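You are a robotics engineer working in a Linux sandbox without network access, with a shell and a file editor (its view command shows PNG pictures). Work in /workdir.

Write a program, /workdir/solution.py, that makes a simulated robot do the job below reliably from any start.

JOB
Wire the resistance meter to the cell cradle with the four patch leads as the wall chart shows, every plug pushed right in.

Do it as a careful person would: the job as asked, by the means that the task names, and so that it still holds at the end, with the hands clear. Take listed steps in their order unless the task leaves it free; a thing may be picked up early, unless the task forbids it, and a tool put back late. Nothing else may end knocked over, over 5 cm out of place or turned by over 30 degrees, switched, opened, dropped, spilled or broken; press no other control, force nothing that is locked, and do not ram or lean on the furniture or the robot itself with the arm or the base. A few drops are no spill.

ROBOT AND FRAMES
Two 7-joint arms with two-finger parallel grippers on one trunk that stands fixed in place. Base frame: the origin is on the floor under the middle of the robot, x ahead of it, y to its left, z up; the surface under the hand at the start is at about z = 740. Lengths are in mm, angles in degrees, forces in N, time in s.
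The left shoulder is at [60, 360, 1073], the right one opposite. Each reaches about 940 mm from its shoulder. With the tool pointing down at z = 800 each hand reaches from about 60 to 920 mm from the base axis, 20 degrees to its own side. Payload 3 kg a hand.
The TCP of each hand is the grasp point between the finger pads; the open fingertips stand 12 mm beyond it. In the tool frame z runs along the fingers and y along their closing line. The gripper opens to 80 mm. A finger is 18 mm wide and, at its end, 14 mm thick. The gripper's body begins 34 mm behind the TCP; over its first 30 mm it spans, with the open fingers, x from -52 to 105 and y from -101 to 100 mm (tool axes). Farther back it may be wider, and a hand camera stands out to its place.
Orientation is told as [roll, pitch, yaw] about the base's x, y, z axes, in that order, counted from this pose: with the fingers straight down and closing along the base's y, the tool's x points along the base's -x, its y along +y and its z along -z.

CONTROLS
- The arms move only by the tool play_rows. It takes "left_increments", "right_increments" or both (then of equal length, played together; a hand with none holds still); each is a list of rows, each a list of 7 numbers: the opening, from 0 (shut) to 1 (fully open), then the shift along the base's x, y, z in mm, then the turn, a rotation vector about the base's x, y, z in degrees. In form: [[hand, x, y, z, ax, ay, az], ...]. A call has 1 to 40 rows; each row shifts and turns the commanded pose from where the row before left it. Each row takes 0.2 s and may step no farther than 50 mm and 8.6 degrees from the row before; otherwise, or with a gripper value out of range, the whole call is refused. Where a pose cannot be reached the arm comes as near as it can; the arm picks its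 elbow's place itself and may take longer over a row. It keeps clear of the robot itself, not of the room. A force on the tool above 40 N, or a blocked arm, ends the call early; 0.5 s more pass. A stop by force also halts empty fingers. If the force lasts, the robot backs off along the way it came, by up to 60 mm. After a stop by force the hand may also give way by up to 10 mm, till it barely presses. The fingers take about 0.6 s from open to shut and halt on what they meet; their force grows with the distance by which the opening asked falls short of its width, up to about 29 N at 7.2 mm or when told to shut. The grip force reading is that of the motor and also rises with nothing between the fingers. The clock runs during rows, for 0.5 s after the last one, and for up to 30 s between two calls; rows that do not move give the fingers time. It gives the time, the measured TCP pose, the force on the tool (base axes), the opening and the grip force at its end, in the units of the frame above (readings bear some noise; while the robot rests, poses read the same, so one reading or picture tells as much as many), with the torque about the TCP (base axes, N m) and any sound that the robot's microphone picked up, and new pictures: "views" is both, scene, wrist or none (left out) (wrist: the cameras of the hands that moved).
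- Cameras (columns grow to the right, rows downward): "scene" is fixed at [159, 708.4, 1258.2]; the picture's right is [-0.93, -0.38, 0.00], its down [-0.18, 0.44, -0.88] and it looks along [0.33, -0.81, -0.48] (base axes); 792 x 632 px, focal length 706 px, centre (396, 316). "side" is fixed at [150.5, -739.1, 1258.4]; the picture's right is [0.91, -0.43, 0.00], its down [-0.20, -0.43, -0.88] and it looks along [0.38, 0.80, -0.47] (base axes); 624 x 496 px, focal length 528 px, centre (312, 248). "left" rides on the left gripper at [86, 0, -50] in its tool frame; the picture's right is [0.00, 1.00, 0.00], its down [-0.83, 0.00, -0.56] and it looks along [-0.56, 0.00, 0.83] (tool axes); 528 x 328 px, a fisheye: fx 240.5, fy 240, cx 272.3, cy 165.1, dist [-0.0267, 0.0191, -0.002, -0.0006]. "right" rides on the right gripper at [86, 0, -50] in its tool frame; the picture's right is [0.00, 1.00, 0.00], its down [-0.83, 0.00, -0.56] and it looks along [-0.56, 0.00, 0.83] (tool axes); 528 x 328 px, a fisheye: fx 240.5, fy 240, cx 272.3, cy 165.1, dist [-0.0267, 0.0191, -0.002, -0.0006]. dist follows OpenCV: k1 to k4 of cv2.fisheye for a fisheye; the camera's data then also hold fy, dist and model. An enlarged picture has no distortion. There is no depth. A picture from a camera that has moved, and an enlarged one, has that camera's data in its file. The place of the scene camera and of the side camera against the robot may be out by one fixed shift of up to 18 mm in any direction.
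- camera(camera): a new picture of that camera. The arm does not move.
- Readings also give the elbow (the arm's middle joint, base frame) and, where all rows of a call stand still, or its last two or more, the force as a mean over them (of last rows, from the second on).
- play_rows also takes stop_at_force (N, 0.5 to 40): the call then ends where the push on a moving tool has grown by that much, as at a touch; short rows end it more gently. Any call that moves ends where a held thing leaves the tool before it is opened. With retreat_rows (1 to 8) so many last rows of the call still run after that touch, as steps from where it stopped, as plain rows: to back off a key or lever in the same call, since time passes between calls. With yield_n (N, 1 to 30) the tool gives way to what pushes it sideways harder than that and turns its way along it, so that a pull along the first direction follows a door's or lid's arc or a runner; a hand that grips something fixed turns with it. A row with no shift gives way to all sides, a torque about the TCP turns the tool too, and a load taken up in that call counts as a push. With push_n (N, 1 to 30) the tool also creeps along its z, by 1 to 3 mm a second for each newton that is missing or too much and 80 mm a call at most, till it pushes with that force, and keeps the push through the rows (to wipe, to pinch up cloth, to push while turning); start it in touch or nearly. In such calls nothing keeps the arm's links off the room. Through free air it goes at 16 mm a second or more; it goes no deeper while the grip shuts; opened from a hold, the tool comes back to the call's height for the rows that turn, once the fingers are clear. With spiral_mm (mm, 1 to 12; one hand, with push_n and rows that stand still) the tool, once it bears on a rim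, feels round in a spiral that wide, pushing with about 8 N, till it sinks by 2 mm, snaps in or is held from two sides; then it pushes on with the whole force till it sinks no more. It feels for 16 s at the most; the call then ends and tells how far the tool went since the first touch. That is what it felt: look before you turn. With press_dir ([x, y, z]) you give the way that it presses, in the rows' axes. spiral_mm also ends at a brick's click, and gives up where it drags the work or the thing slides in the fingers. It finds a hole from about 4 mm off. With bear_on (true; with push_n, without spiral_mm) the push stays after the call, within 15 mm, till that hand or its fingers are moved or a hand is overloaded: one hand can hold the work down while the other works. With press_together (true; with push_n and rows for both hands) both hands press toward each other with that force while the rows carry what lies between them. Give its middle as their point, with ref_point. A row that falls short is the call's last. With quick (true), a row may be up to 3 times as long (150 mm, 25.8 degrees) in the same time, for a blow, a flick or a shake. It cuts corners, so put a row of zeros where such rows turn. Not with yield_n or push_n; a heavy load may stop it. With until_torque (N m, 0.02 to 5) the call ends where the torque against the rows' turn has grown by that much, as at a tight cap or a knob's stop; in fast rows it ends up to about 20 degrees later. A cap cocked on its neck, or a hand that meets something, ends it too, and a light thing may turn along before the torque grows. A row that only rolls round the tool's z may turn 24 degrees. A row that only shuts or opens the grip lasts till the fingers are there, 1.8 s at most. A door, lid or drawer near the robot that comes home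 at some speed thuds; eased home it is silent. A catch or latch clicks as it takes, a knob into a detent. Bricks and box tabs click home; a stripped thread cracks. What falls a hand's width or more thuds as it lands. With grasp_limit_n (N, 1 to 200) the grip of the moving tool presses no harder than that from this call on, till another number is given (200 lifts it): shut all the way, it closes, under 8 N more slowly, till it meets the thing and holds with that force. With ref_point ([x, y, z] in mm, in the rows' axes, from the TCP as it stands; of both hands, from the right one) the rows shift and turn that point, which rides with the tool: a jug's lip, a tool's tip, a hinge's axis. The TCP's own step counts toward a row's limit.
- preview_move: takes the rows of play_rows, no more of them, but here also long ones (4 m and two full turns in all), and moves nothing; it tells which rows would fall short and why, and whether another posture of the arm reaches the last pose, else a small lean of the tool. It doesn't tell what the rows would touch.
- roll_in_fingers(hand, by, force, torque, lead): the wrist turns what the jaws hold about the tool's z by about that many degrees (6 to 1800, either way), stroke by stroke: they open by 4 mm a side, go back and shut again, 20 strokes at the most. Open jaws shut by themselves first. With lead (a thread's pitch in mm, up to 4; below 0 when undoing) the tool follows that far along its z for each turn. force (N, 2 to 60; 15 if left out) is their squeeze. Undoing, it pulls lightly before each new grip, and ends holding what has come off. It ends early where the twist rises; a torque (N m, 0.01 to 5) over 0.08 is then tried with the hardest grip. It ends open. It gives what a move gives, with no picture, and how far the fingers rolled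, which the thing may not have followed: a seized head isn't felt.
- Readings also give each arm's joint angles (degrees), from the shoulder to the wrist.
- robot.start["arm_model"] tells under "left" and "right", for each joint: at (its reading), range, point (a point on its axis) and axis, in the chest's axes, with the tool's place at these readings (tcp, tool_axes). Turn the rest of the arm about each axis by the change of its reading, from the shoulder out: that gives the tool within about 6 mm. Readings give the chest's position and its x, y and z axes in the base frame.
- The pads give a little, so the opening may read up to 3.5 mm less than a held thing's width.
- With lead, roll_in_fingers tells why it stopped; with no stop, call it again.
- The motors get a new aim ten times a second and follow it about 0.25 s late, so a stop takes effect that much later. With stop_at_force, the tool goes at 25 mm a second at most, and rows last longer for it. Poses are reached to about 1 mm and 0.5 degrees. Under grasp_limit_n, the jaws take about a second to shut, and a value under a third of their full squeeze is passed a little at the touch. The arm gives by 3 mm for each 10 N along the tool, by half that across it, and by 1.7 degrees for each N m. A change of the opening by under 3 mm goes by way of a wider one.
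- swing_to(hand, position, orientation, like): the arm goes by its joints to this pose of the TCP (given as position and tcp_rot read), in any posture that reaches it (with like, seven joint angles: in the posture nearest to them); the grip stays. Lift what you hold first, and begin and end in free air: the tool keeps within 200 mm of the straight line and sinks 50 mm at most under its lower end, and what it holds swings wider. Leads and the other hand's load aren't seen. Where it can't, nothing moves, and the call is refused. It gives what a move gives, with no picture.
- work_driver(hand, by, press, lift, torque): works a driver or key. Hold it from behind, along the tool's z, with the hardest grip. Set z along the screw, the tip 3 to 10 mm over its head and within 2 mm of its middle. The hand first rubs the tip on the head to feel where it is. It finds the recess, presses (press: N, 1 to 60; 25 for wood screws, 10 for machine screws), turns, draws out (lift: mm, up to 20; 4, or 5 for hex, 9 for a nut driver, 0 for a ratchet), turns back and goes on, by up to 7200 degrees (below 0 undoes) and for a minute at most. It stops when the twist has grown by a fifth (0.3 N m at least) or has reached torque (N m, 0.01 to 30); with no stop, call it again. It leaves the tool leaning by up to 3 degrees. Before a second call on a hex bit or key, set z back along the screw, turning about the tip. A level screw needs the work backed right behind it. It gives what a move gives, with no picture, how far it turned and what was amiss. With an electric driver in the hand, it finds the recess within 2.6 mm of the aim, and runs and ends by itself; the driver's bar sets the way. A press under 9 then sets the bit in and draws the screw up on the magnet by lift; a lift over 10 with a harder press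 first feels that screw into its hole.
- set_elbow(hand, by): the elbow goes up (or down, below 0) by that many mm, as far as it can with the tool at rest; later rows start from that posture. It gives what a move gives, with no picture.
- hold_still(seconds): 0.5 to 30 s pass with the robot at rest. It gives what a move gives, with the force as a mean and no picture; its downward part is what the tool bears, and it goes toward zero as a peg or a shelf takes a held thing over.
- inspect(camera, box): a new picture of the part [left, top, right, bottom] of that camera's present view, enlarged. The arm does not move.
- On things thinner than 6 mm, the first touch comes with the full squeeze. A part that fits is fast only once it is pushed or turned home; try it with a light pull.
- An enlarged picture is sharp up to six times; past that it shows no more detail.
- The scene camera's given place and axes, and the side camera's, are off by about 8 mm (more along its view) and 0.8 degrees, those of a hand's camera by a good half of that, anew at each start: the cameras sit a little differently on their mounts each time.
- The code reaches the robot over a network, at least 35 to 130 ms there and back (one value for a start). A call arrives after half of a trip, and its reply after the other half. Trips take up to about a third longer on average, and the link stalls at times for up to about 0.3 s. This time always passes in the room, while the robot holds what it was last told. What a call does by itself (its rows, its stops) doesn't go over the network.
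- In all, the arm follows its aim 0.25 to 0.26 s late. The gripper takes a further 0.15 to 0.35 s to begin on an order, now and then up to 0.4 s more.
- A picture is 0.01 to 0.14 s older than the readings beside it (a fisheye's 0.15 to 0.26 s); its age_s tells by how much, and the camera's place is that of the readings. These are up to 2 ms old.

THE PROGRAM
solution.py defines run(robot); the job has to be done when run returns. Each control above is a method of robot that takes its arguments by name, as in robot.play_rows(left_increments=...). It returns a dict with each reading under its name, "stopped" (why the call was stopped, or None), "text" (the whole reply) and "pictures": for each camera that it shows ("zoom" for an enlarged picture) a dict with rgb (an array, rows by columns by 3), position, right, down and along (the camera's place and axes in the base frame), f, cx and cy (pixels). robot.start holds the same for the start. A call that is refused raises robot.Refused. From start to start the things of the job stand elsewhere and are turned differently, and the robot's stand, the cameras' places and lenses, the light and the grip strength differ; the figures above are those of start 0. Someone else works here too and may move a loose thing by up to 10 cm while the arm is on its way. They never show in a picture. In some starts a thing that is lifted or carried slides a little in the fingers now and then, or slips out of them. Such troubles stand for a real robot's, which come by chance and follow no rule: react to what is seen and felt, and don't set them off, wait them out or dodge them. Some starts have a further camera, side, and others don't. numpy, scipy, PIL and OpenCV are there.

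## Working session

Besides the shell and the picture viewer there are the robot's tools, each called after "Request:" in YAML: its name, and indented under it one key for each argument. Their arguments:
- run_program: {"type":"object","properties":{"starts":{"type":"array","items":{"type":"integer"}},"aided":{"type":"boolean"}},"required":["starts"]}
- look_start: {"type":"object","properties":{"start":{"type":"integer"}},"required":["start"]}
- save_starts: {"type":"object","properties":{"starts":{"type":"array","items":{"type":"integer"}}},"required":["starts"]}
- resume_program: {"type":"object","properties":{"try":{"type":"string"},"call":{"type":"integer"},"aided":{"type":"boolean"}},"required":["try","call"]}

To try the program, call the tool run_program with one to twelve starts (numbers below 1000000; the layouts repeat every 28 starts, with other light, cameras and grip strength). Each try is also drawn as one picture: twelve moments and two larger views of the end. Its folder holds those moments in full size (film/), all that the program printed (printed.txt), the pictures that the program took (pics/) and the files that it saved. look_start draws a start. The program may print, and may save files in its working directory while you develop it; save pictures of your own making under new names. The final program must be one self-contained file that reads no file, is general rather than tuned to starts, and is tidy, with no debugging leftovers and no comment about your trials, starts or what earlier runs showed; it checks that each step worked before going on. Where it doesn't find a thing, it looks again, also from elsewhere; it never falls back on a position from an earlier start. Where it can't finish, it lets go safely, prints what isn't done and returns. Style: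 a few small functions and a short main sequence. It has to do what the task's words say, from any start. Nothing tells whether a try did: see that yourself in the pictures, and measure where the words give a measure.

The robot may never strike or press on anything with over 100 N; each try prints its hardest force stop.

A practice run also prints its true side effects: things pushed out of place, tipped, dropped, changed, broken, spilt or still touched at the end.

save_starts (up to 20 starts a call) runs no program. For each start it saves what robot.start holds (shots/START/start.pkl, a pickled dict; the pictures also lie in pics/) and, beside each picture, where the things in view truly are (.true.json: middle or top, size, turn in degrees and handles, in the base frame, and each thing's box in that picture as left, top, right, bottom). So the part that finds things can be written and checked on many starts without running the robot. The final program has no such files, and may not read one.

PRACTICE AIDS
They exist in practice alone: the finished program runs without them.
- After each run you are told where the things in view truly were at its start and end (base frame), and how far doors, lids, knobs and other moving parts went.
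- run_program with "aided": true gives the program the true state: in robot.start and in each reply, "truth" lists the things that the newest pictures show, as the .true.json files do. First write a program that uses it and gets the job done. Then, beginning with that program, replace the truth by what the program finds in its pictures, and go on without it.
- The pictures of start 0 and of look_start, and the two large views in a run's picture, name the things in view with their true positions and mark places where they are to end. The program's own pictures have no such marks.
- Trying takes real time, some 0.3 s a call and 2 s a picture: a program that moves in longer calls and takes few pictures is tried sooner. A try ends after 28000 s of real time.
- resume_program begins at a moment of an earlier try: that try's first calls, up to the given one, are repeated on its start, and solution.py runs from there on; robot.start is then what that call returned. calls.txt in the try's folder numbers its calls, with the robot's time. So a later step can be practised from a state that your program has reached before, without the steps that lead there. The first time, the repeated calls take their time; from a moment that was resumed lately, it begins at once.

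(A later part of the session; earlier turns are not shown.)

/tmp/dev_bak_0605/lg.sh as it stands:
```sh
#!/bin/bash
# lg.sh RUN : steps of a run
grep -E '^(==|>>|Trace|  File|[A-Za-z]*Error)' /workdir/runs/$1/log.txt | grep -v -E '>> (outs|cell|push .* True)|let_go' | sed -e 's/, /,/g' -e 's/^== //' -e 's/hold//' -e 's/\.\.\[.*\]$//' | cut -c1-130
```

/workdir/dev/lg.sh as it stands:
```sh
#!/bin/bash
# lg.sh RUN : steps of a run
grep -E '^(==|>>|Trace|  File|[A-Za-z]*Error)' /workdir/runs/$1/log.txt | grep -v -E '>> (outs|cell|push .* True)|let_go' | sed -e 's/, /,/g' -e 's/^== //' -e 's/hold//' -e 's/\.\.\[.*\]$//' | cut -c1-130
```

Request:
run_program:
  starts: [176,185,168,171,173,174,178,179,180,182,184,187]

```text
start 176: the program ran to its end; ended at 854 s after 334 calls; force stops 0; side effects: none; picture: runs/040_start176/film.png
truly, at the start (base frame, mm): red patch lead middle [400.0, 70.0, 742.0]; red banana plug middle [416.0, 328.0, 746.0], turned -4.0 degrees; red banana plug middle [380.0, -189.0, 746.0], turned -4.0 degrees; yellow patch lead middle [281.0, 56.0, 742.0]; yellow banana plug middle [283.0, 314.0, 746.0], turned -1.0 degrees; yellow banana plug middle [275.0, -203.0, 746.0], turned -1.0 degrees; blue patch lead middle [467.0, -24.0, 742.0]; blue banana plug middle [433.0, 232.0, 746.0], turned 7.0 degrees; blue banana plug middle [496.0, -281.0, 746.0], turned 14.0 degrees; black patch lead middle [349.0, -38.0, 742.0]; black banana plug middle [342.0, 221.0, 746.0], turned 1.0 degrees; black banana plug middle [353.0, -297.0, 746.0], turned 1.0 degrees; resistance meter middle [535.0, 120.0, 797.0], turned -90.0 degrees; cell cradle middle [502.0, -118.0, 795.0], turned -81.0 degrees; blue relay middle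 [513.0, -393.0, 773.0], turned -90.0 degrees; blue relay middle [463.0, -393.0, 773.0], turned -90.0 degrees
truly, at the end (base frame, mm): red patch lead middle [373.0, 0.0, 758.0]; red banana plug middle [474.0, 174.0, 785.0], turned -88.0 degrees; red banana plug middle [474.0, -172.0, 785.0], turned -91.0 degrees; yellow patch lead middle [354.0, -7.0, 760.0]; yellow banana plug middle [474.0, 138.0, 785.0], turned -89.0 degrees; yellow banana plug middle [475.0, -136.0, 785.0], turned 92.0 degrees; blue patch lead middle [374.0, -20.0, 766.0]; blue banana plug middle [474.0, 102.0, 785.0], turned 93.0 degrees; blue banana plug middle [474.0, -100.0, 785.0], turned -90.0 degrees; black patch lead middle [372.0, -51.0, 760.0]; black banana plug middle [474.0, 66.0, 785.0], turned -90.0 degrees; black banana plug middle [474.0, -64.0, 785.0], turned 91.0 degrees; resistance meter middle [535.0, 120.0, 797.0], turned -90.0 degrees; cell cradle middle [536.0, -118.0, 795.0], turned -90.0 degrees; red blade fuse middle [420.0, -393.0, 765.0], turned -90.0 degrees; blue relay middle [463.0, -393.0, 773.0], turned -90.0 degrees

start 185: the program ran to its end; ended at 1167 s after 447 calls; force stops 0; side effects: none; picture: runs/040_start185/film.png
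truly, at the start (base frame, mm): red patch lead middle [421.0, 85.0, 742.0]; red banana plug middle [442.0, 343.0, 746.0], turned -5.0 degrees; red banana plug middle [396.0, -173.0, 746.0], turned -5.0 degrees; yellow patch lead middle [355.0, 120.0, 742.0]; yellow banana plug middle [397.0, 373.0, 746.0], turned -9.0 degrees; yellow banana plug middle [320.0, -133.0, 746.0], turned -1.0 degrees; blue patch lead middle [468.0, -62.0, 743.0]; blue banana plug middle [400.0, 183.0, 746.0], turned 27.0 degrees; blue banana plug middle [499.0, -318.0, 746.0], turned 6.0 degrees; black patch lead middle [309.0, -1.0, 744.0]; black banana plug middle [338.0, 249.0, 746.0], turned -1.0 degrees; black banana plug middle [306.0, -248.0, 746.0], turned 17.0 degrees; resistance meter middle [535.0, 120.0, 797.0], turned -90.0 degrees; blue relay middle [513.0, -393.0, 773.0], turned -90.0 degrees; blue relay middle [463.0, -393.0, 773.0], turned -90.0 degrees; cell cradle middle [493.0, -127.0, 795.0], turned -90.0 degrees
truly, at the end (base frame, mm): red patch lead middle [383.0, 9.0, 760.0]; red banana plug middle [474.0, 174.0, 785.0], turned -90.0 degrees; red banana plug middle [474.0, -179.0, 785.0], turned -89.0 degrees; yellow patch lead middle [399.0, 22.0, 773.0]; yellow banana plug middle [474.0, 138.0, 785.0], turned -90.0 degrees; yellow banana plug middle [474.0, -143.0, 785.0], turned -89.0 degrees; blue patch lead middle [355.0, 31.0, 765.0]; blue banana plug middle [474.0, 102.0, 785.0], turned -90.0 degrees; blue banana plug middle [474.0, -107.0, 785.0], turned -90.0 degrees; black patch lead middle [339.0, 5.0, 760.0]; black banana plug middle [474.0, 66.0, 785.0], turned -89.0 degrees; black banana plug middle [474.0, -71.0, 785.0], turned 92.0 degrees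; resistance meter middle [535.0, 120.0, 797.0], turned -90.0 degrees; cell cradle middle [535.0, -125.0, 795.0], turned -90.0 degrees; red blade fuse middle [420.0, -393.0, 765.0], turned -90.0 degrees; orange blade fuse middle [383.0, -393.0, 765.0], turned -90.0 degrees

start 168: the program ran to its end; ended at 884 s after 349 calls; force stops 0; side effects: none; picture: runs/040_start168/film.png
truly, at the start (base frame, mm): red patch lead middle [390.0, 22.0, 742.0]; red banana plug middle [343.0, 276.0, 746.0], turned 10.0 degrees; red banana plug middle [433.0, -234.0, 746.0], turned 10.0 degrees; yellow patch lead middle [340.0, -73.0, 742.0]; yellow banana plug middle [325.0, 185.0, 746.0], turned 3.0 degrees; yellow banana plug middle [351.0, -332.0, 746.0], turned 3.0 degrees; blue patch lead middle [477.0, 42.0, 744.0]; blue banana plug middle [466.0, 298.0, 746.0], turned 2.0 degrees; blue banana plug middle [470.0, -216.0, 746.0], turned -1.0 degrees; black patch lead middle [456.0, -55.0, 742.0]; black banana plug middle [458.0, 199.0, 746.0], turned -3.0 degrees; black banana plug middle [440.0, -311.0, 746.0], turned -8.0 degrees; resistance meter middle [585.0, 70.0, 797.0], turned -90.0 degrees; cell cradle middle [585.0, -180.0, 795.0], turned -90.0 degrees; blue relay middle [513.0, -443.0, 773.0], turned -90.0 degrees; red blade fuse middle [470.0, -443.0, 765.0], turned -90.0 degrees
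truly, at the end (base frame, mm): red patch lead middle [461.0, -46.0, 759.0]; red banana plug middle [524.0, 125.0, 785.0], turned -90.0 degrees; red banana plug middle [524.0, -234.0, 785.0], turned 90.0 degrees; yellow patch lead middle [410.0, -70.0, 759.0]; yellow banana plug middle [524.0, 88.0, 785.0], turned -89.0 degrees; yellow banana plug middle [524.0, -198.0, 785.0], turned 91.0 degrees; blue patch lead middle [440.0, -21.0, 765.0]; blue banana plug middle [524.0, 52.0, 785.0], turned 90.0 degrees; blue banana plug middle [524.0, -162.0, 785.0], turned 90.0 degrees; black patch lead middle [399.0, -81.0, 759.0]; black banana plug middle [524.0, 16.0, 785.0], turned 90.0 degrees; black banana plug middle [524.0, -126.0, 785.0], turned 90.0 degrees; cell cradle middle [586.0, -180.0, 795.0], turned -90.0 degrees; resistance meter middle [585.0, 70.0, 797.0], turned -90.0 degrees; red blade fuse middle [470.0, -443.0, 765.0], turned -90.0 degrees; orange blade fuse middle [433.0, -443.0, 765.0], turned -90.0 degrees

start 171: the program ran to its end; ended at 1128 s after 397 calls; force stops 0; side effects: none; picture: runs/040_start171/film.png
truly, at the start (base frame, mm): red patch lead middle [418.0, -80.0, 745.0]; red banana plug middle [380.0, 173.0, 746.0], turned -4.0 degrees; red banana plug middle [463.0, -333.0, 746.0], turned -169.0 degrees; yellow patch lead middle [409.0, 15.0, 742.0]; yellow banana plug middle [426.0, 271.0, 746.0], turned 2.0 degrees; yellow banana plug middle [403.0, -241.0, 746.0], turned 7.0 degrees; blue patch lead middle [428.0, -51.0, 744.0]; blue banana plug middle [442.0, 197.0, 746.0], turned 7.0 degrees; blue banana plug middle [430.0, -298.0, 746.0], turned 14.0 degrees; black patch lead middle [347.0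, -69.0, 742.0]; black banana plug middle [343.0, 190.0, 746.0], turned 0.0 degrees; black banana plug middle [346.0, -328.0, 746.0], turned 0.0 degrees; resistance meter middle [535.0, 70.0, 797.0], turned -90.0 degrees; cell cradle middle [535.0, -180.0, 795.0], turned -90.0 degrees; blue relay middle [513.0, -443.0, 773.0], turned -90.0 degrees; blue relay middle [463.0, -443.0, 773.0], turned -90.0 degrees
truly, at the end (base frame, mm): red patch lead middle [378.0, -48.0, 759.0]; red banana plug middle [474.0, 124.0, 785.0], turned -90.0 degrees; red banana plug middle [474.0, -234.0, 785.0], turned -90.0 degrees; yellow patch lead middle [356.0, -52.0, 765.0]; yellow banana plug middle [474.0, 88.0, 785.0], turned -90.0 degrees; yellow banana plug middle [474.0, -198.0, 785.0], turned -90.0 degrees; blue patch lead middle [364.0, -34.0, 777.0]; blue banana plug middle [474.0, -161.0, 785.0], turned 89.0 degrees; blue banana plug middle [474.0, 52.0, 785.0], turned 89.0 degrees; black patch lead middle [341.0, -60.0, 758.0]; black banana plug middle [474.0, 16.0, 785.0], turned -89.0 degrees; black banana plug middle [474.0, -126.0, 785.0], turned 92.0 degrees; cell cradle middle [535.0, -180.0, 795.0], turned -90.0 degrees; resistance meter middle [535.0, 70.0, 797.0], turned -90.0 degrees; red blade fuse middle [420.0, -443.0, 765.0], turned -90.0 degrees; orange blade fuse middle [383.0, -443.0, 765.0], turned -90.0 degrees

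start 173: the program ran to its end; ended at 816 s after 301 calls; force stops 1, the hardest at 40 N; side effects: none; picture: runs/040_start173/film.png
truly, at the start (base frame, mm): red patch lead middle [463.0, 16.0, 742.0]; red banana plug middle [470.0, 275.0, 746.0], turned -2.0 degrees; red banana plug middle [453.0, -243.0, 746.0], turned -2.0 degrees; yellow patch lead middle [341.0, 56.0, 743.0]; yellow banana plug middle [381.0, 306.0, 746.0], turned -1.0 degrees; yellow banana plug middle [283.0, -194.0, 746.0], turned -12.0 degrees; blue patch lead middle [357.0, -19.0, 742.0]; blue banana plug middle [298.0, 233.0, 746.0], turned 12.0 degrees; blue banana plug middle [412.0, -272.0, 746.0], turned 13.0 degrees; black patch lead middle [420.0, -88.0, 742.0]; black banana plug middle [409.0, 170.0, 746.0], turned 2.0 degrees; black banana plug middle [427.0, -347.0, 746.0], turned 2.0 degrees; resistance meter middle [535.0, 70.0, 797.0], turned -90.0 degrees; blue relay middle [513.0, -443.0, 773.0], turned -90.0 degrees; blue relay middle [463.0, -443.0, 773.0], turned -90.0 degrees; cell cradle middle [535.0, -180.0, 795.0], turned -90.0 degrees
truly, at the end (base frame, mm): red patch lead middle [373.0, -63.0, 768.0]; red banana plug middle [474.0, 124.0, 785.0], turned -89.0 degrees; red banana plug middle [474.0, -234.0, 785.0], turned -90.0 degrees; yellow patch lead middle [357.0, -63.0, 758.0]; yellow banana plug middle [474.0, 88.0, 785.0], turned -89.0 degrees; yellow banana plug middle [474.0, -198.0, 785.0], turned -92.0 degrees; blue patch lead middle [349.0, -78.0, 762.0]; blue banana plug middle [474.0, 52.0, 785.0], turned -90.0 degrees; blue banana plug middle [474.0, -162.0, 785.0], turned -90.0 degrees; black patch lead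 middle [382.0, -25.0, 759.0]; black banana plug middle [474.0, 16.0, 785.0], turned -90.0 degrees; black banana plug middle [474.0, -126.0, 785.0], turned 90.0 degrees; cell cradle middle [536.0, -180.0, 795.0], turned -90.0 degrees; resistance meter middle [535.0, 70.0, 797.0], turned -90.0 degrees; red blade fuse middle [420.0, -443.0, 765.0], turned -90.0 degrees; orange blade fuse middle [383.0, -443.0, 765.0], turned -90.0 degrees

start 174: the program ran to its end; ended at 922 s after 379 calls; force stops 1, the hardest at 40 N; side effects: none; picture: runs/040_start174/film.png
truly, at the start (base frame, mm): red patch lead middle [400.0, -72.0, 742.0]; red banana plug middle [398.0, 187.0, 746.0], turned 0.0 degrees; red banana plug middle [399.0, -331.0, 746.0], turned 0.0 degrees; yellow patch lead middle [353.0, 20.0, 743.0]; yellow banana plug middle [384.0, 274.0, 746.0], turned -7.0 degrees; yellow banana plug middle [313.0, -233.0, 746.0], turned -13.0 degrees; blue patch lead middle [496.0, 48.0, 742.0]; blue banana plug middle [539.0, 304.0, 746.0], turned -10.0 degrees; blue banana plug middle [450.0, -207.0, 746.0], turned -10.0 degrees; black patch lead middle [331.0, -59.0, 743.0]; black banana plug middle [335.0, 199.0, 746.0], turned -2.0 degrees; black banana plug middle [320.0, -316.0, 746.0], turned -3.0 degrees; resistance meter middle [535.0, 70.0, 798.0], turned -90.0 degrees; cell cradle middle [535.0, -180.0, 795.0], turned -90.0 degrees; blue relay middle [463.0, -443.0, 773.0], turned -90.0 degrees; blue relay middle [513.0, -443.0, 773.0], turned -90.0 degrees
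truly, at the end (base frame, mm): red patch lead middle [388.0, -65.0, 756.0]; red banana plug middle [474.0, 124.0, 785.0], turned -90.0 degrees; red banana plug middle [474.0, -234.0, 785.0], turned -90.0 degrees; yellow patch lead middle [399.0, -39.0, 767.0]; yellow banana plug middle [474.0, 88.0, 785.0], turned -90.0 degrees; yellow banana plug middle [474.0, -198.0, 785.0], turned 90.0 degrees; blue patch lead middle [383.0, -39.0, 769.0]; blue banana plug middle [474.0, 52.0, 785.0], turned -90.0 degrees; blue banana plug middle [474.0, -162.0, 785.0], turned 90.0 degrees; black patch lead middle [365.0, -68.0, 758.0]; black banana plug middle [474.0, 16.0, 785.0], turned -90.0 degrees; black banana plug middle [474.0, -126.0, 785.0], turned 91.0 degrees; cell cradle middle [535.0, -180.0, 795.0], turned -90.0 degrees; resistance meter middle [535.0, 70.0, 797.0], turned -90.0 degrees; red blade fuse middle [420.0, -443.0, 765.0], turned -90.0 degrees; blue relay middle [463.0, -443.0, 773.0], turned -90.0 degrees

start 178: the program ran to its end; ended at 735 s after 278 calls; force stops 0; side effects: none; picture: runs/040_start178/film.png
truly, at the start (base frame, mm): red patch lead middle [397.0, 25.0, 742.0]; red banana plug middle [385.0, 283.0, 746.0], turned 2.0 degrees; red banana plug middle [404.0, -234.0, 746.0], turned 2.0 degrees; yellow patch lead middle [304.0, 13.0, 742.0]; yellow banana plug middle [291.0, 271.0, 746.0], turned 2.0 degrees; yellow banana plug middle [312.0, -246.0, 746.0], turned 2.0 degrees; blue patch lead middle [444.0, -30.0, 742.0]; blue banana plug middle [449.0, 229.0, 746.0], turned -1.0 degrees; blue banana plug middle [436.0, -289.0, 746.0], turned -1.0 degrees; black patch lead middle [355.0, 31.0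, 742.0]; black banana plug middle [336.0, 288.0, 746.0], turned 4.0 degrees; black banana plug middle [371.0, -228.0, 746.0], turned 4.0 degrees; resistance meter middle [535.0, 70.0, 797.0], turned -90.0 degrees; cell cradle middle [534.0, -186.0, 795.0], turned -90.0 degrees; blue relay middle [513.0, -443.0, 773.0], turned -90.0 degrees; blue relay middle [463.0, -443.0, 773.0], turned -90.0 degrees
truly, at the end (base frame, mm): red patch lead middle [376.0, -64.0, 764.0]; red banana plug middle [474.0, 124.0, 785.0], turned -90.0 degrees; red banana plug middle [474.0, -240.0, 785.0], turned -90.0 degrees; yellow patch lead middle [358.0, -64.0, 758.0]; yellow banana plug middle [474.0, 88.0, 785.0], turned -89.0 degrees; yellow banana plug middle [474.0, -204.0, 785.0], turned 91.0 degrees; blue patch lead middle [350.0, -80.0, 761.0]; blue banana plug middle [474.0, 52.0, 785.0], turned -90.0 degrees; blue banana plug middle [474.0, -168.0, 785.0], turned -89.0 degrees; black patch lead middle [368.0, -39.0, 757.0]; black banana plug middle [474.0, 16.0, 785.0], turned -90.0 degrees; black banana plug middle [474.0, -132.0, 785.0], turned -90.0 degrees; cell cradle middle [535.0, -186.0, 795.0], turned -90.0 degrees; resistance meter middle [535.0, 70.0, 797.0], turned -90.0 degrees; red blade fuse middle [420.0, -443.0, 765.0], turned -90.0 degrees; blue relay middle [463.0, -443.0, 773.0], turned -90.0 degrees

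start 179: the program ran to its end; ended at 1021 s after 393 calls; force stops 0; side effects: none; picture: runs/040_start179/film.png
truly, at the start (base frame, mm): red patch lead middle [358.0, 16.0, 742.0]; red banana plug middle [342.0, 274.0, 746.0], turned 3.0 degrees; red banana plug middle [371.0, -243.0, 746.0], turned 3.0 degrees; yellow patch lead middle [282.0, -77.0, 742.0]; yellow banana plug middle [275.0, 182.0, 746.0], turned 1.0 degrees; yellow banana plug middle [285.0, -336.0, 746.0], turned 1.0 degrees; blue patch lead middle [452.0, 37.0, 742.0]; blue banana plug middle [486.0, 293.0, 746.0], turned -8.0 degrees; blue banana plug middle [414.0, -220.0, 746.0], turned -8.0 degrees; black patch lead middle [472.0, -37.0, 742.0]; black banana plug middle [492.0, 220.0, 747.0], turned 11.0 degrees; black banana plug middle [448.0, -296.0, 746.0], turned -5.0 degrees; resistance meter middle [535.0, 70.0, 798.0], turned -90.0 degrees; blue relay middle [513.0, -443.0, 773.0], turned -90.0 degrees; cell cradle middle [514.0, -152.0, 795.0], turned -90.0 degrees; blue relay middle [463.0, -443.0, 773.0], turned -90.0 degrees
truly, at the end (base frame, mm): red patch lead middle [366.0, -44.0, 758.0]; red banana plug middle [474.0, 123.0, 785.0], turned -89.0 degrees; red banana plug middle [474.0, -206.0, 785.0], turned 91.0 degrees; yellow patch lead middle [351.0, -50.0, 760.0]; yellow banana plug middle [474.0, 87.0, 785.0], turned -89.0 degrees; yellow banana plug middle [474.0, -170.0, 785.0], turned 91.0 degrees; blue patch lead middle [424.0, -21.0, 773.0]; blue banana plug middle [474.0, 51.0, 785.0], turned -90.0 degrees; blue banana plug middle [474.0, -134.0, 785.0], turned 91.0 degrees; black patch lead middle [391.0, -53.0,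 758.0]; black banana plug middle [474.0, 15.0, 785.0], turned -89.0 degrees; black banana plug middle [474.0, -98.0, 785.0], turned 91.0 degrees; cell cradle middle [536.0, -152.0, 795.0], turned -90.0 degrees; resistance meter middle [535.0, 70.0, 797.0], turned -90.0 degrees; red blade fuse middle [420.0, -443.0, 765.0], turned -90.0 degrees; orange blade fuse middle [383.0, -443.0, 765.0], turned -90.0 degrees

start 180: the program ran to its end; ended at 1001 s after 397 calls; force stops 0; side effects: none; picture: runs/040_start180/film.png
truly, at the start (base frame, mm): red patch lead middle [357.0, 136.0, 742.0]; red banana plug middle [324.0, 393.0, 746.0], turned 7.0 degrees; red banana plug middle [387.0, -121.0, 746.0], turned 7.0 degrees; yellow patch lead middle [283.0, 23.0, 742.0]; yellow banana plug middle [277.0, 282.0, 746.0], turned 1.0 degrees; yellow banana plug middle [286.0, -236.0, 746.0], turned 1.0 degrees; blue patch lead middle [463.0, 24.0, 742.0]; blue banana plug middle [451.0, 282.0, 746.0], turned 2.0 degrees; blue banana plug middle [472.0, -235.0, 746.0], turned 3.0 degrees; black patch lead middle [416.0, 64.0, 742.0]; black banana plug middle [420.0, 323.0, 746.0], turned -1.0 degrees; black banana plug middle [409.0, -195.0, 746.0], turned -1.0 degrees; cell cradle middle [499.0, -58.0, 795.0], turned -95.0 degrees; resistance meter middle [535.0, 170.0, 797.0], turned -90.0 degrees; blue relay middle [513.0, -343.0, 773.0], turned -90.0 degrees; blue relay middle [463.0, -343.0, 773.0], turned -90.0 degrees
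truly, at the end (base frame, mm): red patch lead middle [382.0, 66.0, 762.0]; red banana plug middle [474.0, 224.0, 785.0], turned -90.0 degrees; red banana plug middle [474.0, -113.0, 785.0], turned -90.0 degrees; yellow patch lead middle [353.0, 52.0, 758.0]; yellow banana plug middle [474.0, 188.0, 785.0], turned -89.0 degrees; yellow banana plug middle [474.0, -77.0, 785.0], turned 91.0 degrees; blue patch lead middle [346.0, 53.0, 756.0]; blue banana plug middle [474.0, 152.0, 785.0], turned -89.0 degrees; blue banana plug middle [474.0, -41.0, 785.0], turned 90.0 degrees; black patch lead middle [403.0, 52.0, 758.0]; black banana plug middle [474.0, 116.0, 785.0], turned -91.0 degrees; black banana plug middle [474.0, -6.0, 785.0], turned 91.0 degrees; resistance meter middle [535.0, 170.0, 797.0], turned -90.0 degrees; red blade fuse middle [420.0, -343.0, 765.0], turned -90.0 degrees; blue relay middle [463.0, -343.0, 773.0], turned -90.0 degrees; orange blade fuse middle [383.0, -343.0, 765.0], turned -90.0 degrees

start 182: the program ran to its end; ended at 726 s after 303 calls; force stops 0; side effects: none; picture: runs/040_start182/film.png
truly, at the start (base frame, mm): red patch lead middle [402.0, 22.0, 742.0]; red banana plug middle [416.0, 280.0, 746.0], turned -4.0 degrees; red banana plug middle [384.0, -237.0, 746.0], turned -4.0 degrees; yellow patch lead middle [313.0, 49.0, 742.0]; yellow banana plug middle [333.0, 306.0, 746.0], turned -5.0 degrees; yellow banana plug middle [288.0, -210.0, 746.0], turned -5.0 degrees; blue patch lead middle [416.0, -63.0, 742.0]; blue banana plug middle [431.0, 196.0, 746.0], turned -4.0 degrees; blue banana plug middle [397.0, -321.0, 746.0], turned -4.0 degrees; black patch lead middle [329.0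, -45.0, 742.0]; black banana plug middle [364.0, 211.0, 746.0], turned -8.0 degrees; black banana plug middle [291.0, -302.0, 746.0], turned -8.0 degrees; resistance meter middle [535.0, 70.0, 797.0], turned -90.0 degrees; cell cradle middle [508.0, -175.0, 795.0], turned -89.0 degrees; blue relay middle [513.0, -443.0, 773.0], turned -90.0 degrees; blue relay middle [463.0, -443.0, 773.0], turned -90.0 degrees
truly, at the end (base frame, mm): red patch lead middle [388.0, -43.0, 757.0]; red banana plug middle [474.0, 124.0, 785.0], turned -90.0 degrees; red banana plug middle [474.0, -228.0, 785.0], turned -91.0 degrees; yellow patch lead middle [383.0, -55.0, 761.0]; yellow banana plug middle [474.0, 88.0, 785.0], turned -89.0 degrees; yellow banana plug middle [474.0, -192.0, 785.0], turned -101.0 degrees; blue patch lead middle [421.0, -68.0, 756.0]; blue banana plug middle [474.0, 52.0, 785.0], turned -90.0 degrees; blue banana plug middle [474.0, -156.0, 785.0], turned 90.0 degrees; black patch lead middle [354.0, -77.0, 761.0]; black banana plug middle [474.0, 16.0, 785.0], turned -90.0 degrees; black banana plug middle [474.0, -120.0, 785.0], turned -92.0 degrees; cell cradle middle [535.0, -174.0, 795.0], turned -90.0 degrees; resistance meter middle [535.0, 70.0, 797.0], turned -90.0 degrees; red blade fuse middle [420.0, -443.0, 765.0], turned -90.0 degrees; orange blade fuse middle [383.0, -443.0, 765.0], turned -90.0 degrees

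start 184: the program ran to its end; ended at 917 s after 334 calls; force stops 0; side effects: none; picture: runs/040_start184/film.png
truly, at the start (base frame, mm): red patch lead middle [400.0, 10.0, 742.0]; red banana plug middle [402.0, 268.0, 746.0], turned -1.0 degrees; red banana plug middle [394.0, -249.0, 746.0], turned -1.0 degrees; yellow patch lead middle [292.0, -66.0, 742.0]; yellow banana plug middle [285.0, 193.0, 746.0], turned 1.0 degrees; yellow banana plug middle [296.0, -325.0, 746.0], turned 1.0 degrees; blue patch lead middle [460.0, -94.0, 742.0]; blue banana plug middle [430.0, 163.0, 746.0], turned 6.0 degrees; blue banana plug middle [486.0, -352.0, 746.0], turned 6.0 degrees; black patch lead middle [337.0, -15.0, 742.0]; black banana plug middle [330.0, 244.0, 746.0], turned 1.0 degrees; black banana plug middle [340.0, -274.0, 746.0], turned 1.0 degrees; resistance meter middle [535.0, 70.0, 797.0], turned -90.0 degrees; blue relay middle [513.0, -443.0, 773.0], turned -90.0 degrees; blue relay middle [463.0, -443.0, 773.0], turned -90.0 degrees; cell cradle middle [509.0, -147.0, 795.0], turned -92.0 degrees
truly, at the end (base frame, mm): red patch lead middle [366.0, -41.0, 758.0]; red banana plug middle [474.0, 124.0, 785.0], turned -89.0 degrees; red banana plug middle [473.0, -203.0, 785.0], turned -92.0 degrees; yellow patch lead middle [352.0, -49.0, 758.0]; yellow banana plug middle [474.0, 88.0, 785.0], turned -89.0 degrees; yellow banana plug middle [474.0, -167.0, 785.0], turned 91.0 degrees; blue patch lead middle [401.0, -79.0, 772.0]; blue banana plug middle [474.0, 52.0, 785.0], turned -90.0 degrees; blue banana plug middle [474.0, -131.0, 785.0], turned -90.0 degrees; black patch lead middle [349.0, -32.0,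 762.0]; black banana plug middle [474.0, 16.0, 785.0], turned -89.0 degrees; black banana plug middle [474.0, -95.0, 785.0], turned -91.0 degrees; cell cradle middle [535.0, -149.0, 795.0], turned -90.0 degrees; resistance meter middle [535.0, 70.0, 797.0], turned -90.0 degrees; red blade fuse middle [420.0, -443.0, 765.0], turned -90.0 degrees; orange blade fuse middle [383.0, -443.0, 765.0], turned -90.0 degrees

start 187: the program ran to its end; ended at 840 s after 311 calls; force stops 0; side effects: none; picture: runs/040_start187/film.png
truly, at the start (base frame, mm): red patch lead middle [394.0, 41.0, 742.0]; red banana plug middle [377.0, 299.0, 746.0], turned 3.0 degrees; red banana plug middle [407.0, -218.0, 746.0], turned 3.0 degrees; yellow patch lead middle [300.0, 0.0, 742.0]; yellow banana plug middle [306.0, 252.0, 746.0], turned 3.0 degrees; yellow banana plug middle [326.0, -246.0, 746.0], turned 1.0 degrees; blue patch lead middle [442.0, -82.0, 742.0]; blue banana plug middle [456.0, 176.0, 746.0], turned -3.0 degrees; blue banana plug middle [425.0, -341.0, 746.0], turned -3.0 degrees; black patch lead middle [330.0, -73.0, 743.0]; black banana plug middle [355.0, 184.0, 746.0], turned -7.0 degrees; black banana plug middle [292.0, -329.0, 746.0], turned -6.0 degrees; cell cradle middle [535.0, -180.0, 795.0], turned -90.0 degrees; blue relay middle [463.0, -443.0, 773.0], turned -90.0 degrees; blue relay middle [513.0, -443.0, 773.0], turned -90.0 degrees; red blade fuse middle [420.0, -443.0, 765.0], turned -90.0 degrees
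truly, at the end (base frame, mm): red patch lead middle [374.0, -64.0, 764.0]; red banana plug middle [474.0, 124.0, 785.0], turned -90.0 degrees; red banana plug middle [474.0, -234.0, 785.0], turned -91.0 degrees; yellow patch lead middle [357.0, -63.0, 757.0]; yellow banana plug middle [474.0, 88.0, 785.0], turned -88.0 degrees; yellow banana plug middle [474.0, -198.0, 785.0], turned 91.0 degrees; blue patch lead middle [349.0, -50.0, 773.0]; blue banana plug middle [474.0, 52.0, 785.0], turned -89.0 degrees; blue banana plug middle [474.0, -162.0, 785.0], turned -90.0 degrees; black patch lead middle [362.0, -94.0, 773.0]; black banana plug middle [474.0, 16.0, 785.0], turned -90.0 degrees; black banana plug middle [474.0, -126.0, 785.0], turned 91.0 degrees; cell cradle middle [535.0, -180.0, 795.0], turned -90.0 degrees; resistance meter middle [535.0, 70.0, 797.0], turned -90.0 degrees; red blade fuse middle [420.0, -443.0, 765.0], turned -90.0 degrees; orange blade fuse middle [383.0, -443.0, 765.0], turned -90.0 degrees
```

```bash
cd /workdir/dev; for d in /workdir/runs/040_*; do r=$(basename $d); echo "--- $r"; ./lg.sh $r | grep -v plug_in | cut -c1-110 | uniq -c; done; grep -H "40 N\|STOP.*40" /workdir/runs/040_*/log.txt | cut -c1-260
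```

```text
--- 040_start168
      1 #76 shift_plug (black,right,[440,-310,754,-100,8],s=527,o20) [414,200,1274,-90,-36]
      1 #125 shift_plug (black,right,[414,-276,755,-98,15],s=13,o20) [386,-302,795,-100,15]
      1 #167 shift_plug (blue,left,[464,299,755,92,15],s=527,o20) [371,-216,1275,80,-29]
      1 #189 shift_plug (blue,right,[352,-153,755,-96,15],s=5,o20) [365,-205,795,-100,15]
      1 #228 press_again left blue 3
      1 #283 shift_plug (red,right,[414,-245,755,-80,-15],s=5,o60) [354,-205,795,-90,-15]
--- 040_start171
      1 #76 shift_plug (red,right,[444,-344,755,-80,15],s=5,o60) [334,-310,795,-100,15]
      1 #143 shift_plug (blue,left,[422,193,757,97,-15],s=527,o60) [333,-305,1277,90,-59]
      1 #165 shift_plug (yellow,left,[334,264,755,80,15],s=527,o20) [313,-155,1275,90,-29]
      1 #215 press_again left yellow 3
      1 >> the fingers missed the yellow plug in the meter
      1 #225 shift_plug (yellow,right,[298,-178,755,-58,15],s=527,o20) [333,140,1275,-90,-29]
      1 #295 shift_plug (blue,left,[317,244,755,120,15],s=527,o20) [376,366,1275,80,-29]
      1 #332 shift_plug (blue,right,[284,-112,755,-82,15],s=13,o20) [275,-122,795,-100,15]
--- 040_start173
      1 #75 shift_plug (black,right,[428,-347,755,-90,15],s=527,o20) [317,290,1275,-90,-29]
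      1 #145 shift_plug (blue,left,[298,231,755,103,15],s=527,o20) [337,-305,1275,90,-29]
      1 #214 shift_plug (red,left,[471,275,755,88,15],s=527,o20) [337,-305,1275,90,-29]
      1 >> the right hand did not get to [ 390. -234.  830.]
--- 040_start174
      1 #28 unhook meter (blue,left,[539,305,755,80,15],s=13,o20) [337,257,795,100,15]
      1 #36 touch right meter [450,22,849,-90,-8]
      1 #63 shift_plug (black,left,[337,197,757,88,15],s=13,o20) [335,152,797,90,15]
      1 #179 shift_plug (red,left,[398,195,755,86,-15],s=5,o20) [326,145,795,100,-15]
      1 #267 shift_plug (blue,left,[329,279,755,112,15],s=527,o20) [325,-215,1275,90,-29]
      1 >> the meter is not where it was
      1 #342 press_again left blue 2.5
--- 040_start176
      1 #24 touch right cradle [407,-100,782,9,34]
      1 #39 touch right cradle [437,-54,782,3,34]
      1 #57 unhook cradle (blue,right,[490,-300,754,-102,15],s=-10,o20) [316,-265,794,-90,15]
      1 #63 touch left cradle [484,-71,849,90,-8]
      1 #86 touch right cradle [439,-184,782,-2,34]
      1 #198 shift_plug (yellow,right,[275,-203,757,-90,15],s=13,o20) [334,-152,797,-80,15]
      1 #265 shift_plug (blue,right,[313,-252,755,-75,15],s=527,o20) [326,245,1275,-90,-29]
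--- 040_start178
      1 #122 shift_plug (red,left,[386,285,755,92,15],s=527,o20) [335,-305,1275,90,-29]
      1 #192 shift_plug (blue,left,[449,229,753,88,0],s=527,o20) [325,-260,1273,90,-44]
      1 #237 shift_plug (blue,right,[327,-291,755,-35,-15],s=13,o20) [318,-274,795,-60,-15]
--- 040_start179
      1 #24 touch right cradle [424,-151,782,0,34]
      1 #136 shift_plug (black,left,[492,219,757,86,-15],s=13,o20) [334,167,797,90,-15]
      1 #155 press_again left yellow 2.5
      1 #169 shift_plug (black,left,[335,178,755,96,15],s=527,o20) [334,-305,1275,90,-29]
      1 #239 shift_plug (blue,left,[485,293,755,78,15],s=527,o20) [334,-215,1275,90,-29]
      1 #260 shift_plug (blue,right,[347,-185,753,-125,0],s=13,o20) [324,-197,793,-90,0]
      1 #302 press_again left blue 6.5
      1 #315 press_again left blue 7.0
      1 #330 press_again left blue 8.0
      1 #343 press_again left blue 7.0
      1 #357 press_again left blue 8.0
--- 040_start180
      1 #24 touch right cradle [408,-65,782,-4,34]
      1 #40 touch right cradle [440,-121,782,-2,34]
      1 #58 unhook cradle (blue,right,[469,-231,755,-110,15],s=13,o20) [338,-182,795,-100,15]
      1 #65 touch left cradle [483,-12,849,90,-8]
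      1 #88 touch right cradle [438,-116,782,-2,34]
      1 #154 shift_plug (blue,right,[339,-189,755,-90,15],s=527,o20) [316,245,1275,-90,-29]
      1 #198 press_again right blue 3
      1 #245 shift_plug (red,right,[362,-125,757,-80,-15],s=13,o60) [288,-77,797,-100,-15]
      1 #311 shift_plug (black,left,[420,324,753,90,0],s=13,o20) [336,272,793,90,0]
      1 #330 shift_plug (black,right,[402,-198,753,-85,0],s=13,o32) [336,-182,793,-90,0]
--- 040_start182
      1 #26 touch right cradle [418,-171,782,1,34]
      1 #138 shift_plug (blue,left,[430,194,757,86,-15],s=13,o20) [336,152,797,90,-15]
      1 #205 press_again left blue 3.0
      1 #220 shift_plug (red,left,[416,280,755,90,15],s=13,o20) [336,242,795,90,15]
      1 #239 shift_plug (red,right,[363,-230,755,-106,15],s=13,o20) [326,-212,795,-90,15]
--- 040_start184
      1 #24 touch right cradle [419,-151,782,-2,34]
      1 #180 shift_plug (blue,right,[486,-353,755,-84,15],s=527,o20) [334,140,1275,-90,-29]
      1 #223 press_again right blue 3
      1 >> the fingers missed the blue plug in the cradle
      1 #234 shift_plug (blue,left,[356,157,756,49,30],s=527,o32) [334,-260,1276,90,-14]
      1 #278 press_again left blue 2.5
--- 040_start185
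      1 #24 touch right cradle [402,-127,782,1,34]
      1 #44 unhook cradle (blue,right,[498,-318,755,-96,15],s=13,o20) [356,-287,795,-100,15]
      1 #52 touch left cradle [484,-78,849,90,-8]
      1 #75 touch right cradle [438,-189,782,-2,34]
      1 #140 shift_plug (yellow,right,[319,-133,757,-91,15],s=13,o20) [316,-92,797,-100,15]
      1 #183 shift_plug (yellow,right,[335,-95,758,-68,30],s=13,o20) [326,-47,798,-100,30]
      1 #226 shift_plug (blue,right,[357,-295,755,-81,15],s=527,o20) [334,200,1275,-90,-29]
      1 #269 press_again right blue 3
      1 >> the fingers missed the blue plug in the cradle
      1 #288 shift_plug (blue,left,[319,245,755,77,15],s=527,o20) [334,-245,1275,90,-29]
      1 >> a plug does not go into the meter
      1 #381 shift_plug (red,right,[375,-170,755,-96,-15],s=13,o60) [316,-107,795,-100,-15]
--- 040_start187
      1 #121 shift_plug (red,left,[378,298,755,94,15],s=527,o20) [337,-305,1275,90,-29]
      1 #189 shift_plug (blue,right,[423,-341,755,-94,15],s=527,o20) [327,155,1275,-90,-29]
      1 #232 press_again right blue 3
      1 >> the fingers missed the blue plug in the cradle
      1 #242 shift_plug (blue,left,[323,175,755,78,15],s=527,o20) [327,-320,1275,90,-29]
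/workdir/runs/040_start173/log.txt:#242 t678 r [333.2,-299.2,755.0] h-84 l34 F[-1,0,2] g11.0 q[-81,-38,128,165,16,14,-65] e1295 grip<take<plug_in  STOP  F passed its limit at 40 N (the readings are from after the
/workdir/runs/040_start174/log.txt:#324 t787 l [313.0,271.8,755.5] h47 l34 F[0,0,0] g20.1 q[16,15,11,164,-103,36,-4] e1358 take<plug_in  STOP  F passed its limit at 40 N (the readings are from after the
```

View /workdir/runs/040_start182/film.png

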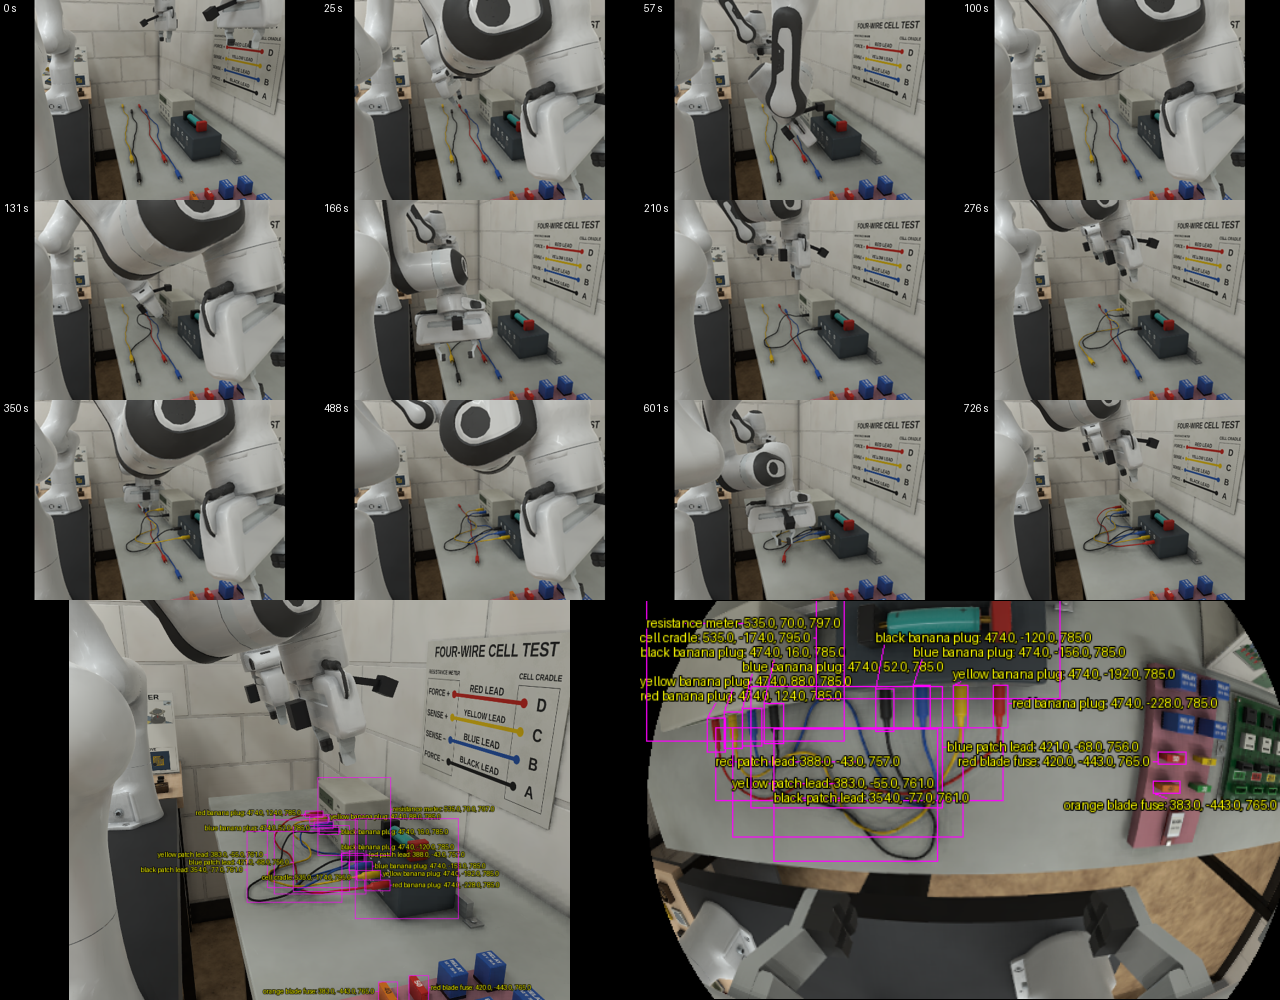

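```bash
cd /workdir/runs; show(){ echo "--- $1"; awk -v a=$2 -v b=$3 '{ if (match($0,/^#[0-9]+/)) n=substr($0,2,RLENGTH-1)+0; if (n>=a && n<=b) print }' $1/log.txt | sed -e 's/ q\[[^]]*\] e[0-9]*//' | cut -c1-170; }; show 040_start184 212 230; show 040_start187 221 236; show 040_start171 204 220; show 040_start185 258 274
```

```text
--- 040_start184
#212 t562 r [340.1,-344.6,800.6] h-93 l34 F[0,0,0] g11.2 carry<plug_in  
#213 t572 r [376.0,-130.4,830.2] h0 l34 F[0,0,0] g11.2 travel<carry<plug_in  
#214 pic right plug_in
#215 t575 r [441.4,-130.5,830.0] h0 l34 F[0,0,0] g11.2 plug_in  
#216 t578 r [440.9,-129.7,794.6] h0 l34 F[0,0,0] g11.2 plug_in  
#217 t596 r [471.4,-129.2,790.4] h1 l32 F[-7,0,1] g11.2 push_home<plug_in  STOP  it sank and bears again, or is held from two sides; the com
#218 t598 r [470.8,-128.5,794.1] h-0 l34 F[-3,0,-1] g11.2 push_home<plug_in  
#219 t602 r [471.2,-128.5,794.2] h0 l33 F[-23,-4,3] g11.2 push_home<plug_in  
#220 t602 r [471.2,-128.1,794.2] h0 l33 F[-20,-4,2] g11.2 withdraw<plug_in  
#221 t604 r [471.2,-128.0,794.5] h0 l33 F[0,0,0] g20.1 grip<withdraw<plug_in  
#222 t606 r [454.9,-129.6,833.6] h0 l34 F[-1,0,0] g20.1 withdraw<plug_in  
#223 t614 r [397.3,-127.2,985.8] h-0 l0 F[0,-1,-1] g20.1 withdraw<plug_in  
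== #223 press_again right blue 3
#224 t617 r [435.9,-130.2,837.6] h-0 l34 F[0,1,0] g20.1 travel<take_plugged<press_again  
#225 t620 r [462.7,-130.1,797.7] h-0 l34 F[0,0,0] g20.1 take_plugged<press_again<plug_in  
#226 t621 r [461.1,-129.5,794.7] h-0 l34 F[0,0,0] g20.1 take_plugged<press_again<plug_in  
#227 t622 r [461.2,-129.6,794.7] h-0 l34 F[0,0,0] g0.0 grip<take_plugged<press_again  
>> the fingers missed the blue plug in the cradle
== #227 let_go
#228 t623 r [461.1,-129.6,794.7] h-0 l34 F[0,0,0] g20.0 grip<let_go  
#229 t625 r [460.8,-128.9,843.1] h-0 l34 F[0,-1,0] g20.0 let_go  
#230 t628 r [404.0,-199.9,1000.4] h0 l14 F[0,0,0] g80.2 look_down<stand_back<overview  
--- 040_start187
#221 pic right plug_in
#222 t590 r [440.6,-158.8,829.6] h0 l34 F[0,0,-1] g10.8 plug_in  
#223 t592 r [439.9,-158.9,795.9] h0 l34 F[0,0,0] g10.8 plug_in  
#224 t593 r [441.9,-161.6,794.7] h0 l34 F[0,0,0] g10.8 plug_in  
#225 t594 r [441.5,-160.7,794.7] h0 l34 F[0,0,0] g10.8 plug_in  
#226 t612 r [455.3,-159.6,789.9] h1 l33 F[-7,0,1] g10.9 push_home<plug_in  
#227 t614 r [456.9,-159.4,794.0] h-0 l34 F[-4,0,-1] g10.9 push_home<plug_in  
#228 t617 r [471.3,-159.1,795.5] h-0 l34 F[-19,-2,4] g11.2 push_home<plug_in  
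#229 t618 r [471.3,-158.7,795.2] h-0 l34 F[-18,-1,5] g11.1 withdraw<plug_in  
#230 t620 r [471.2,-158.7,795.2] h-0 l34 F[0,0,0] g19.9 grip<withdraw<plug_in  
#231 t622 r [455.0,-159.1,835.2] h0 l35 F[0,0,0] g19.9 withdraw<plug_in  
#232 t630 r [399.5,-158.5,985.5] h-0 l-0 F[0,0,-1] g19.9 withdraw<plug_in  
== #232 press_again right blue 3
#233 t632 r [436.4,-161.2,834.3] h0 l34 F[0,0,-1] g19.9 travel<take_plugged<press_again  
#234 t635 r [460.7,-162.4,794.6] h0 l34 F[0,0,0] g19.9 take_plugged<press_again<plug_in  
#235 t636 r [462.2,-160.8,794.7] h0 l34 F[0,0,0] g19.9 take_plugged<press_again<plug_in  
#236 t638 r [462.2,-160.8,794.7] h0 l34 F[0,0,0] g0.0 grip<take_plugged<press_again  
>> the fingers missed the blue plug in the cradle
== #236 let_go
--- 040_start171
#204 t552 l [376.2,88.5,829.2] h0 l34 F[0,0,0] g11.1 travel<carry<plug_in  
#205 pic left plug_in
#206 t556 l [441.6,86.0,828.7] h0 l34 F[1,0,0] g11.1 plug_in  
#207 t558 l [441.7,86.7,794.0] h0 l34 F[0,0,0] g11.1 plug_in  
#208 t559 l [441.1,87.6,795.1] h0 l34 F[0,0,0] g11.1 plug_in  
#209 t573 l [471.4,85.0,794.1] h-0 l30 F[-7,0,1] g11.1 push_home<plug_in  STOP  it sank and bears again, or is held from two sides; the com
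#210 t574 l [470.9,84.9,794.8] h0 l34 F[-1,0,-1] g11.1 push_home<plug_in  
#211 t578 l [471.2,84.5,794.4] h-0 l33 F[-23,4,2] g11.1 push_home<plug_in  
#212 t579 l [471.2,84.3,794.2] h0 l33 F[-17,1,1] g11.1 withdraw<plug_in  
#213 t581 l [471.1,84.2,794.2] h0 l33 F[0,0,0] g20.2 grip<withdraw<plug_in  
#214 t583 l [454.9,85.9,834.4] h0 l34 F[0,0,0] g20.2 withdraw<plug_in  
#215 t591 l [398.7,82.4,983.9] h0 l-0 F[0,0,-1] g20.2 withdraw<plug_in  
== #215 press_again left yellow 3
#216 t593 l [437.8,87.3,835.0] h0 l34 F[0,0,0] g20.2 travel<take_plugged<press_again  
#217 t596 l [462.0,86.8,795.3] h0 l34 F[0,0,0] g20.2 take_plugged<press_again<plug_in  
#218 t597 l [462.0,86.8,795.3] h0 l34 F[0,0,0] g0.1 grip<take_plugged<press_again  
>> the fingers missed the yellow plug in the meter
== #218 let_go
#219 t599 l [462.0,86.8,795.3] h0 l34 F[0,0,0] g19.9 grip<let_go  
#220 t600 l [462.7,86.4,845.2] h0 l34 F[0,0,1] g19.9 let_go  
--- 040_start185
#258 t653 r [374.6,-108.8,829.4] h0 l34 F[0,0,0] g11.5 travel<carry<plug_in  
#259 pic right plug_in
#260 t656 r [441.7,-110.4,829.7] h0 l34 F[-2,-1,0] g11.5 plug_in  
#261 t659 r [441.4,-109.7,794.3] h0 l34 F[0,0,0] g11.5 plug_in  
#262 t660 r [440.4,-108.0,794.3] h0 l34 F[0,0,0] g11.5 plug_in  
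#263 t674 r [471.6,-111.5,795.5] h1 l30 F[-7,0,1] g11.5 push_home<plug_in  STOP  it sank and bears again, or is held from two sides; the com
#264 t675 r [469.9,-111.4,794.7] h0 l34 F[-2,0,-1] g11.5 push_home<plug_in  
#265 t679 r [471.3,-111.3,794.7] h0 l33 F[-22,-3,3] g11.5 push_home<plug_in  
#266 t680 r [471.3,-111.3,795.0] h0 l33 F[-17,-3,4] g11.5 withdraw<plug_in  
#267 t681 r [471.3,-111.3,795.2] h0 l33 F[-1,0,0] g20.1 grip<withdraw<plug_in  
#268 t684 r [453.5,-111.3,834.7] h0 l34 F[0,0,0] g20.1 withdraw<plug_in  
#269 t692 r [401.2,-110.5,988.1] h0 l0 F[0,0,-1] g20.1 withdraw<plug_in  
== #269 press_again right blue 3
#270 t694 r [435.7,-109.5,832.7] h0 l34 F[0,0,0] g20.1 travel<take_plugged<press_again  
#271 t697 r [461.0,-109.7,791.9] h0 l34 F[0,0,0] g20.1 take_plugged<press_again<plug_in  
#272 t698 r [461.2,-106.0,795.1] h0 l34 F[0,0,0] g20.1 take_plugged<press_again<plug_in  
#273 t700 r [460.9,-107.6,795.3] h0 l34 F[0,0,0] g20.1 take_plugged<press_again<plug_in  
#274 t701 r [460.9,-107.6,795.3] h0 l34 F[0,0,0] g0.2 grip<take_plugged<press_again  
>> the fingers missed the blue plug in the cradle
== #274 let_go
```

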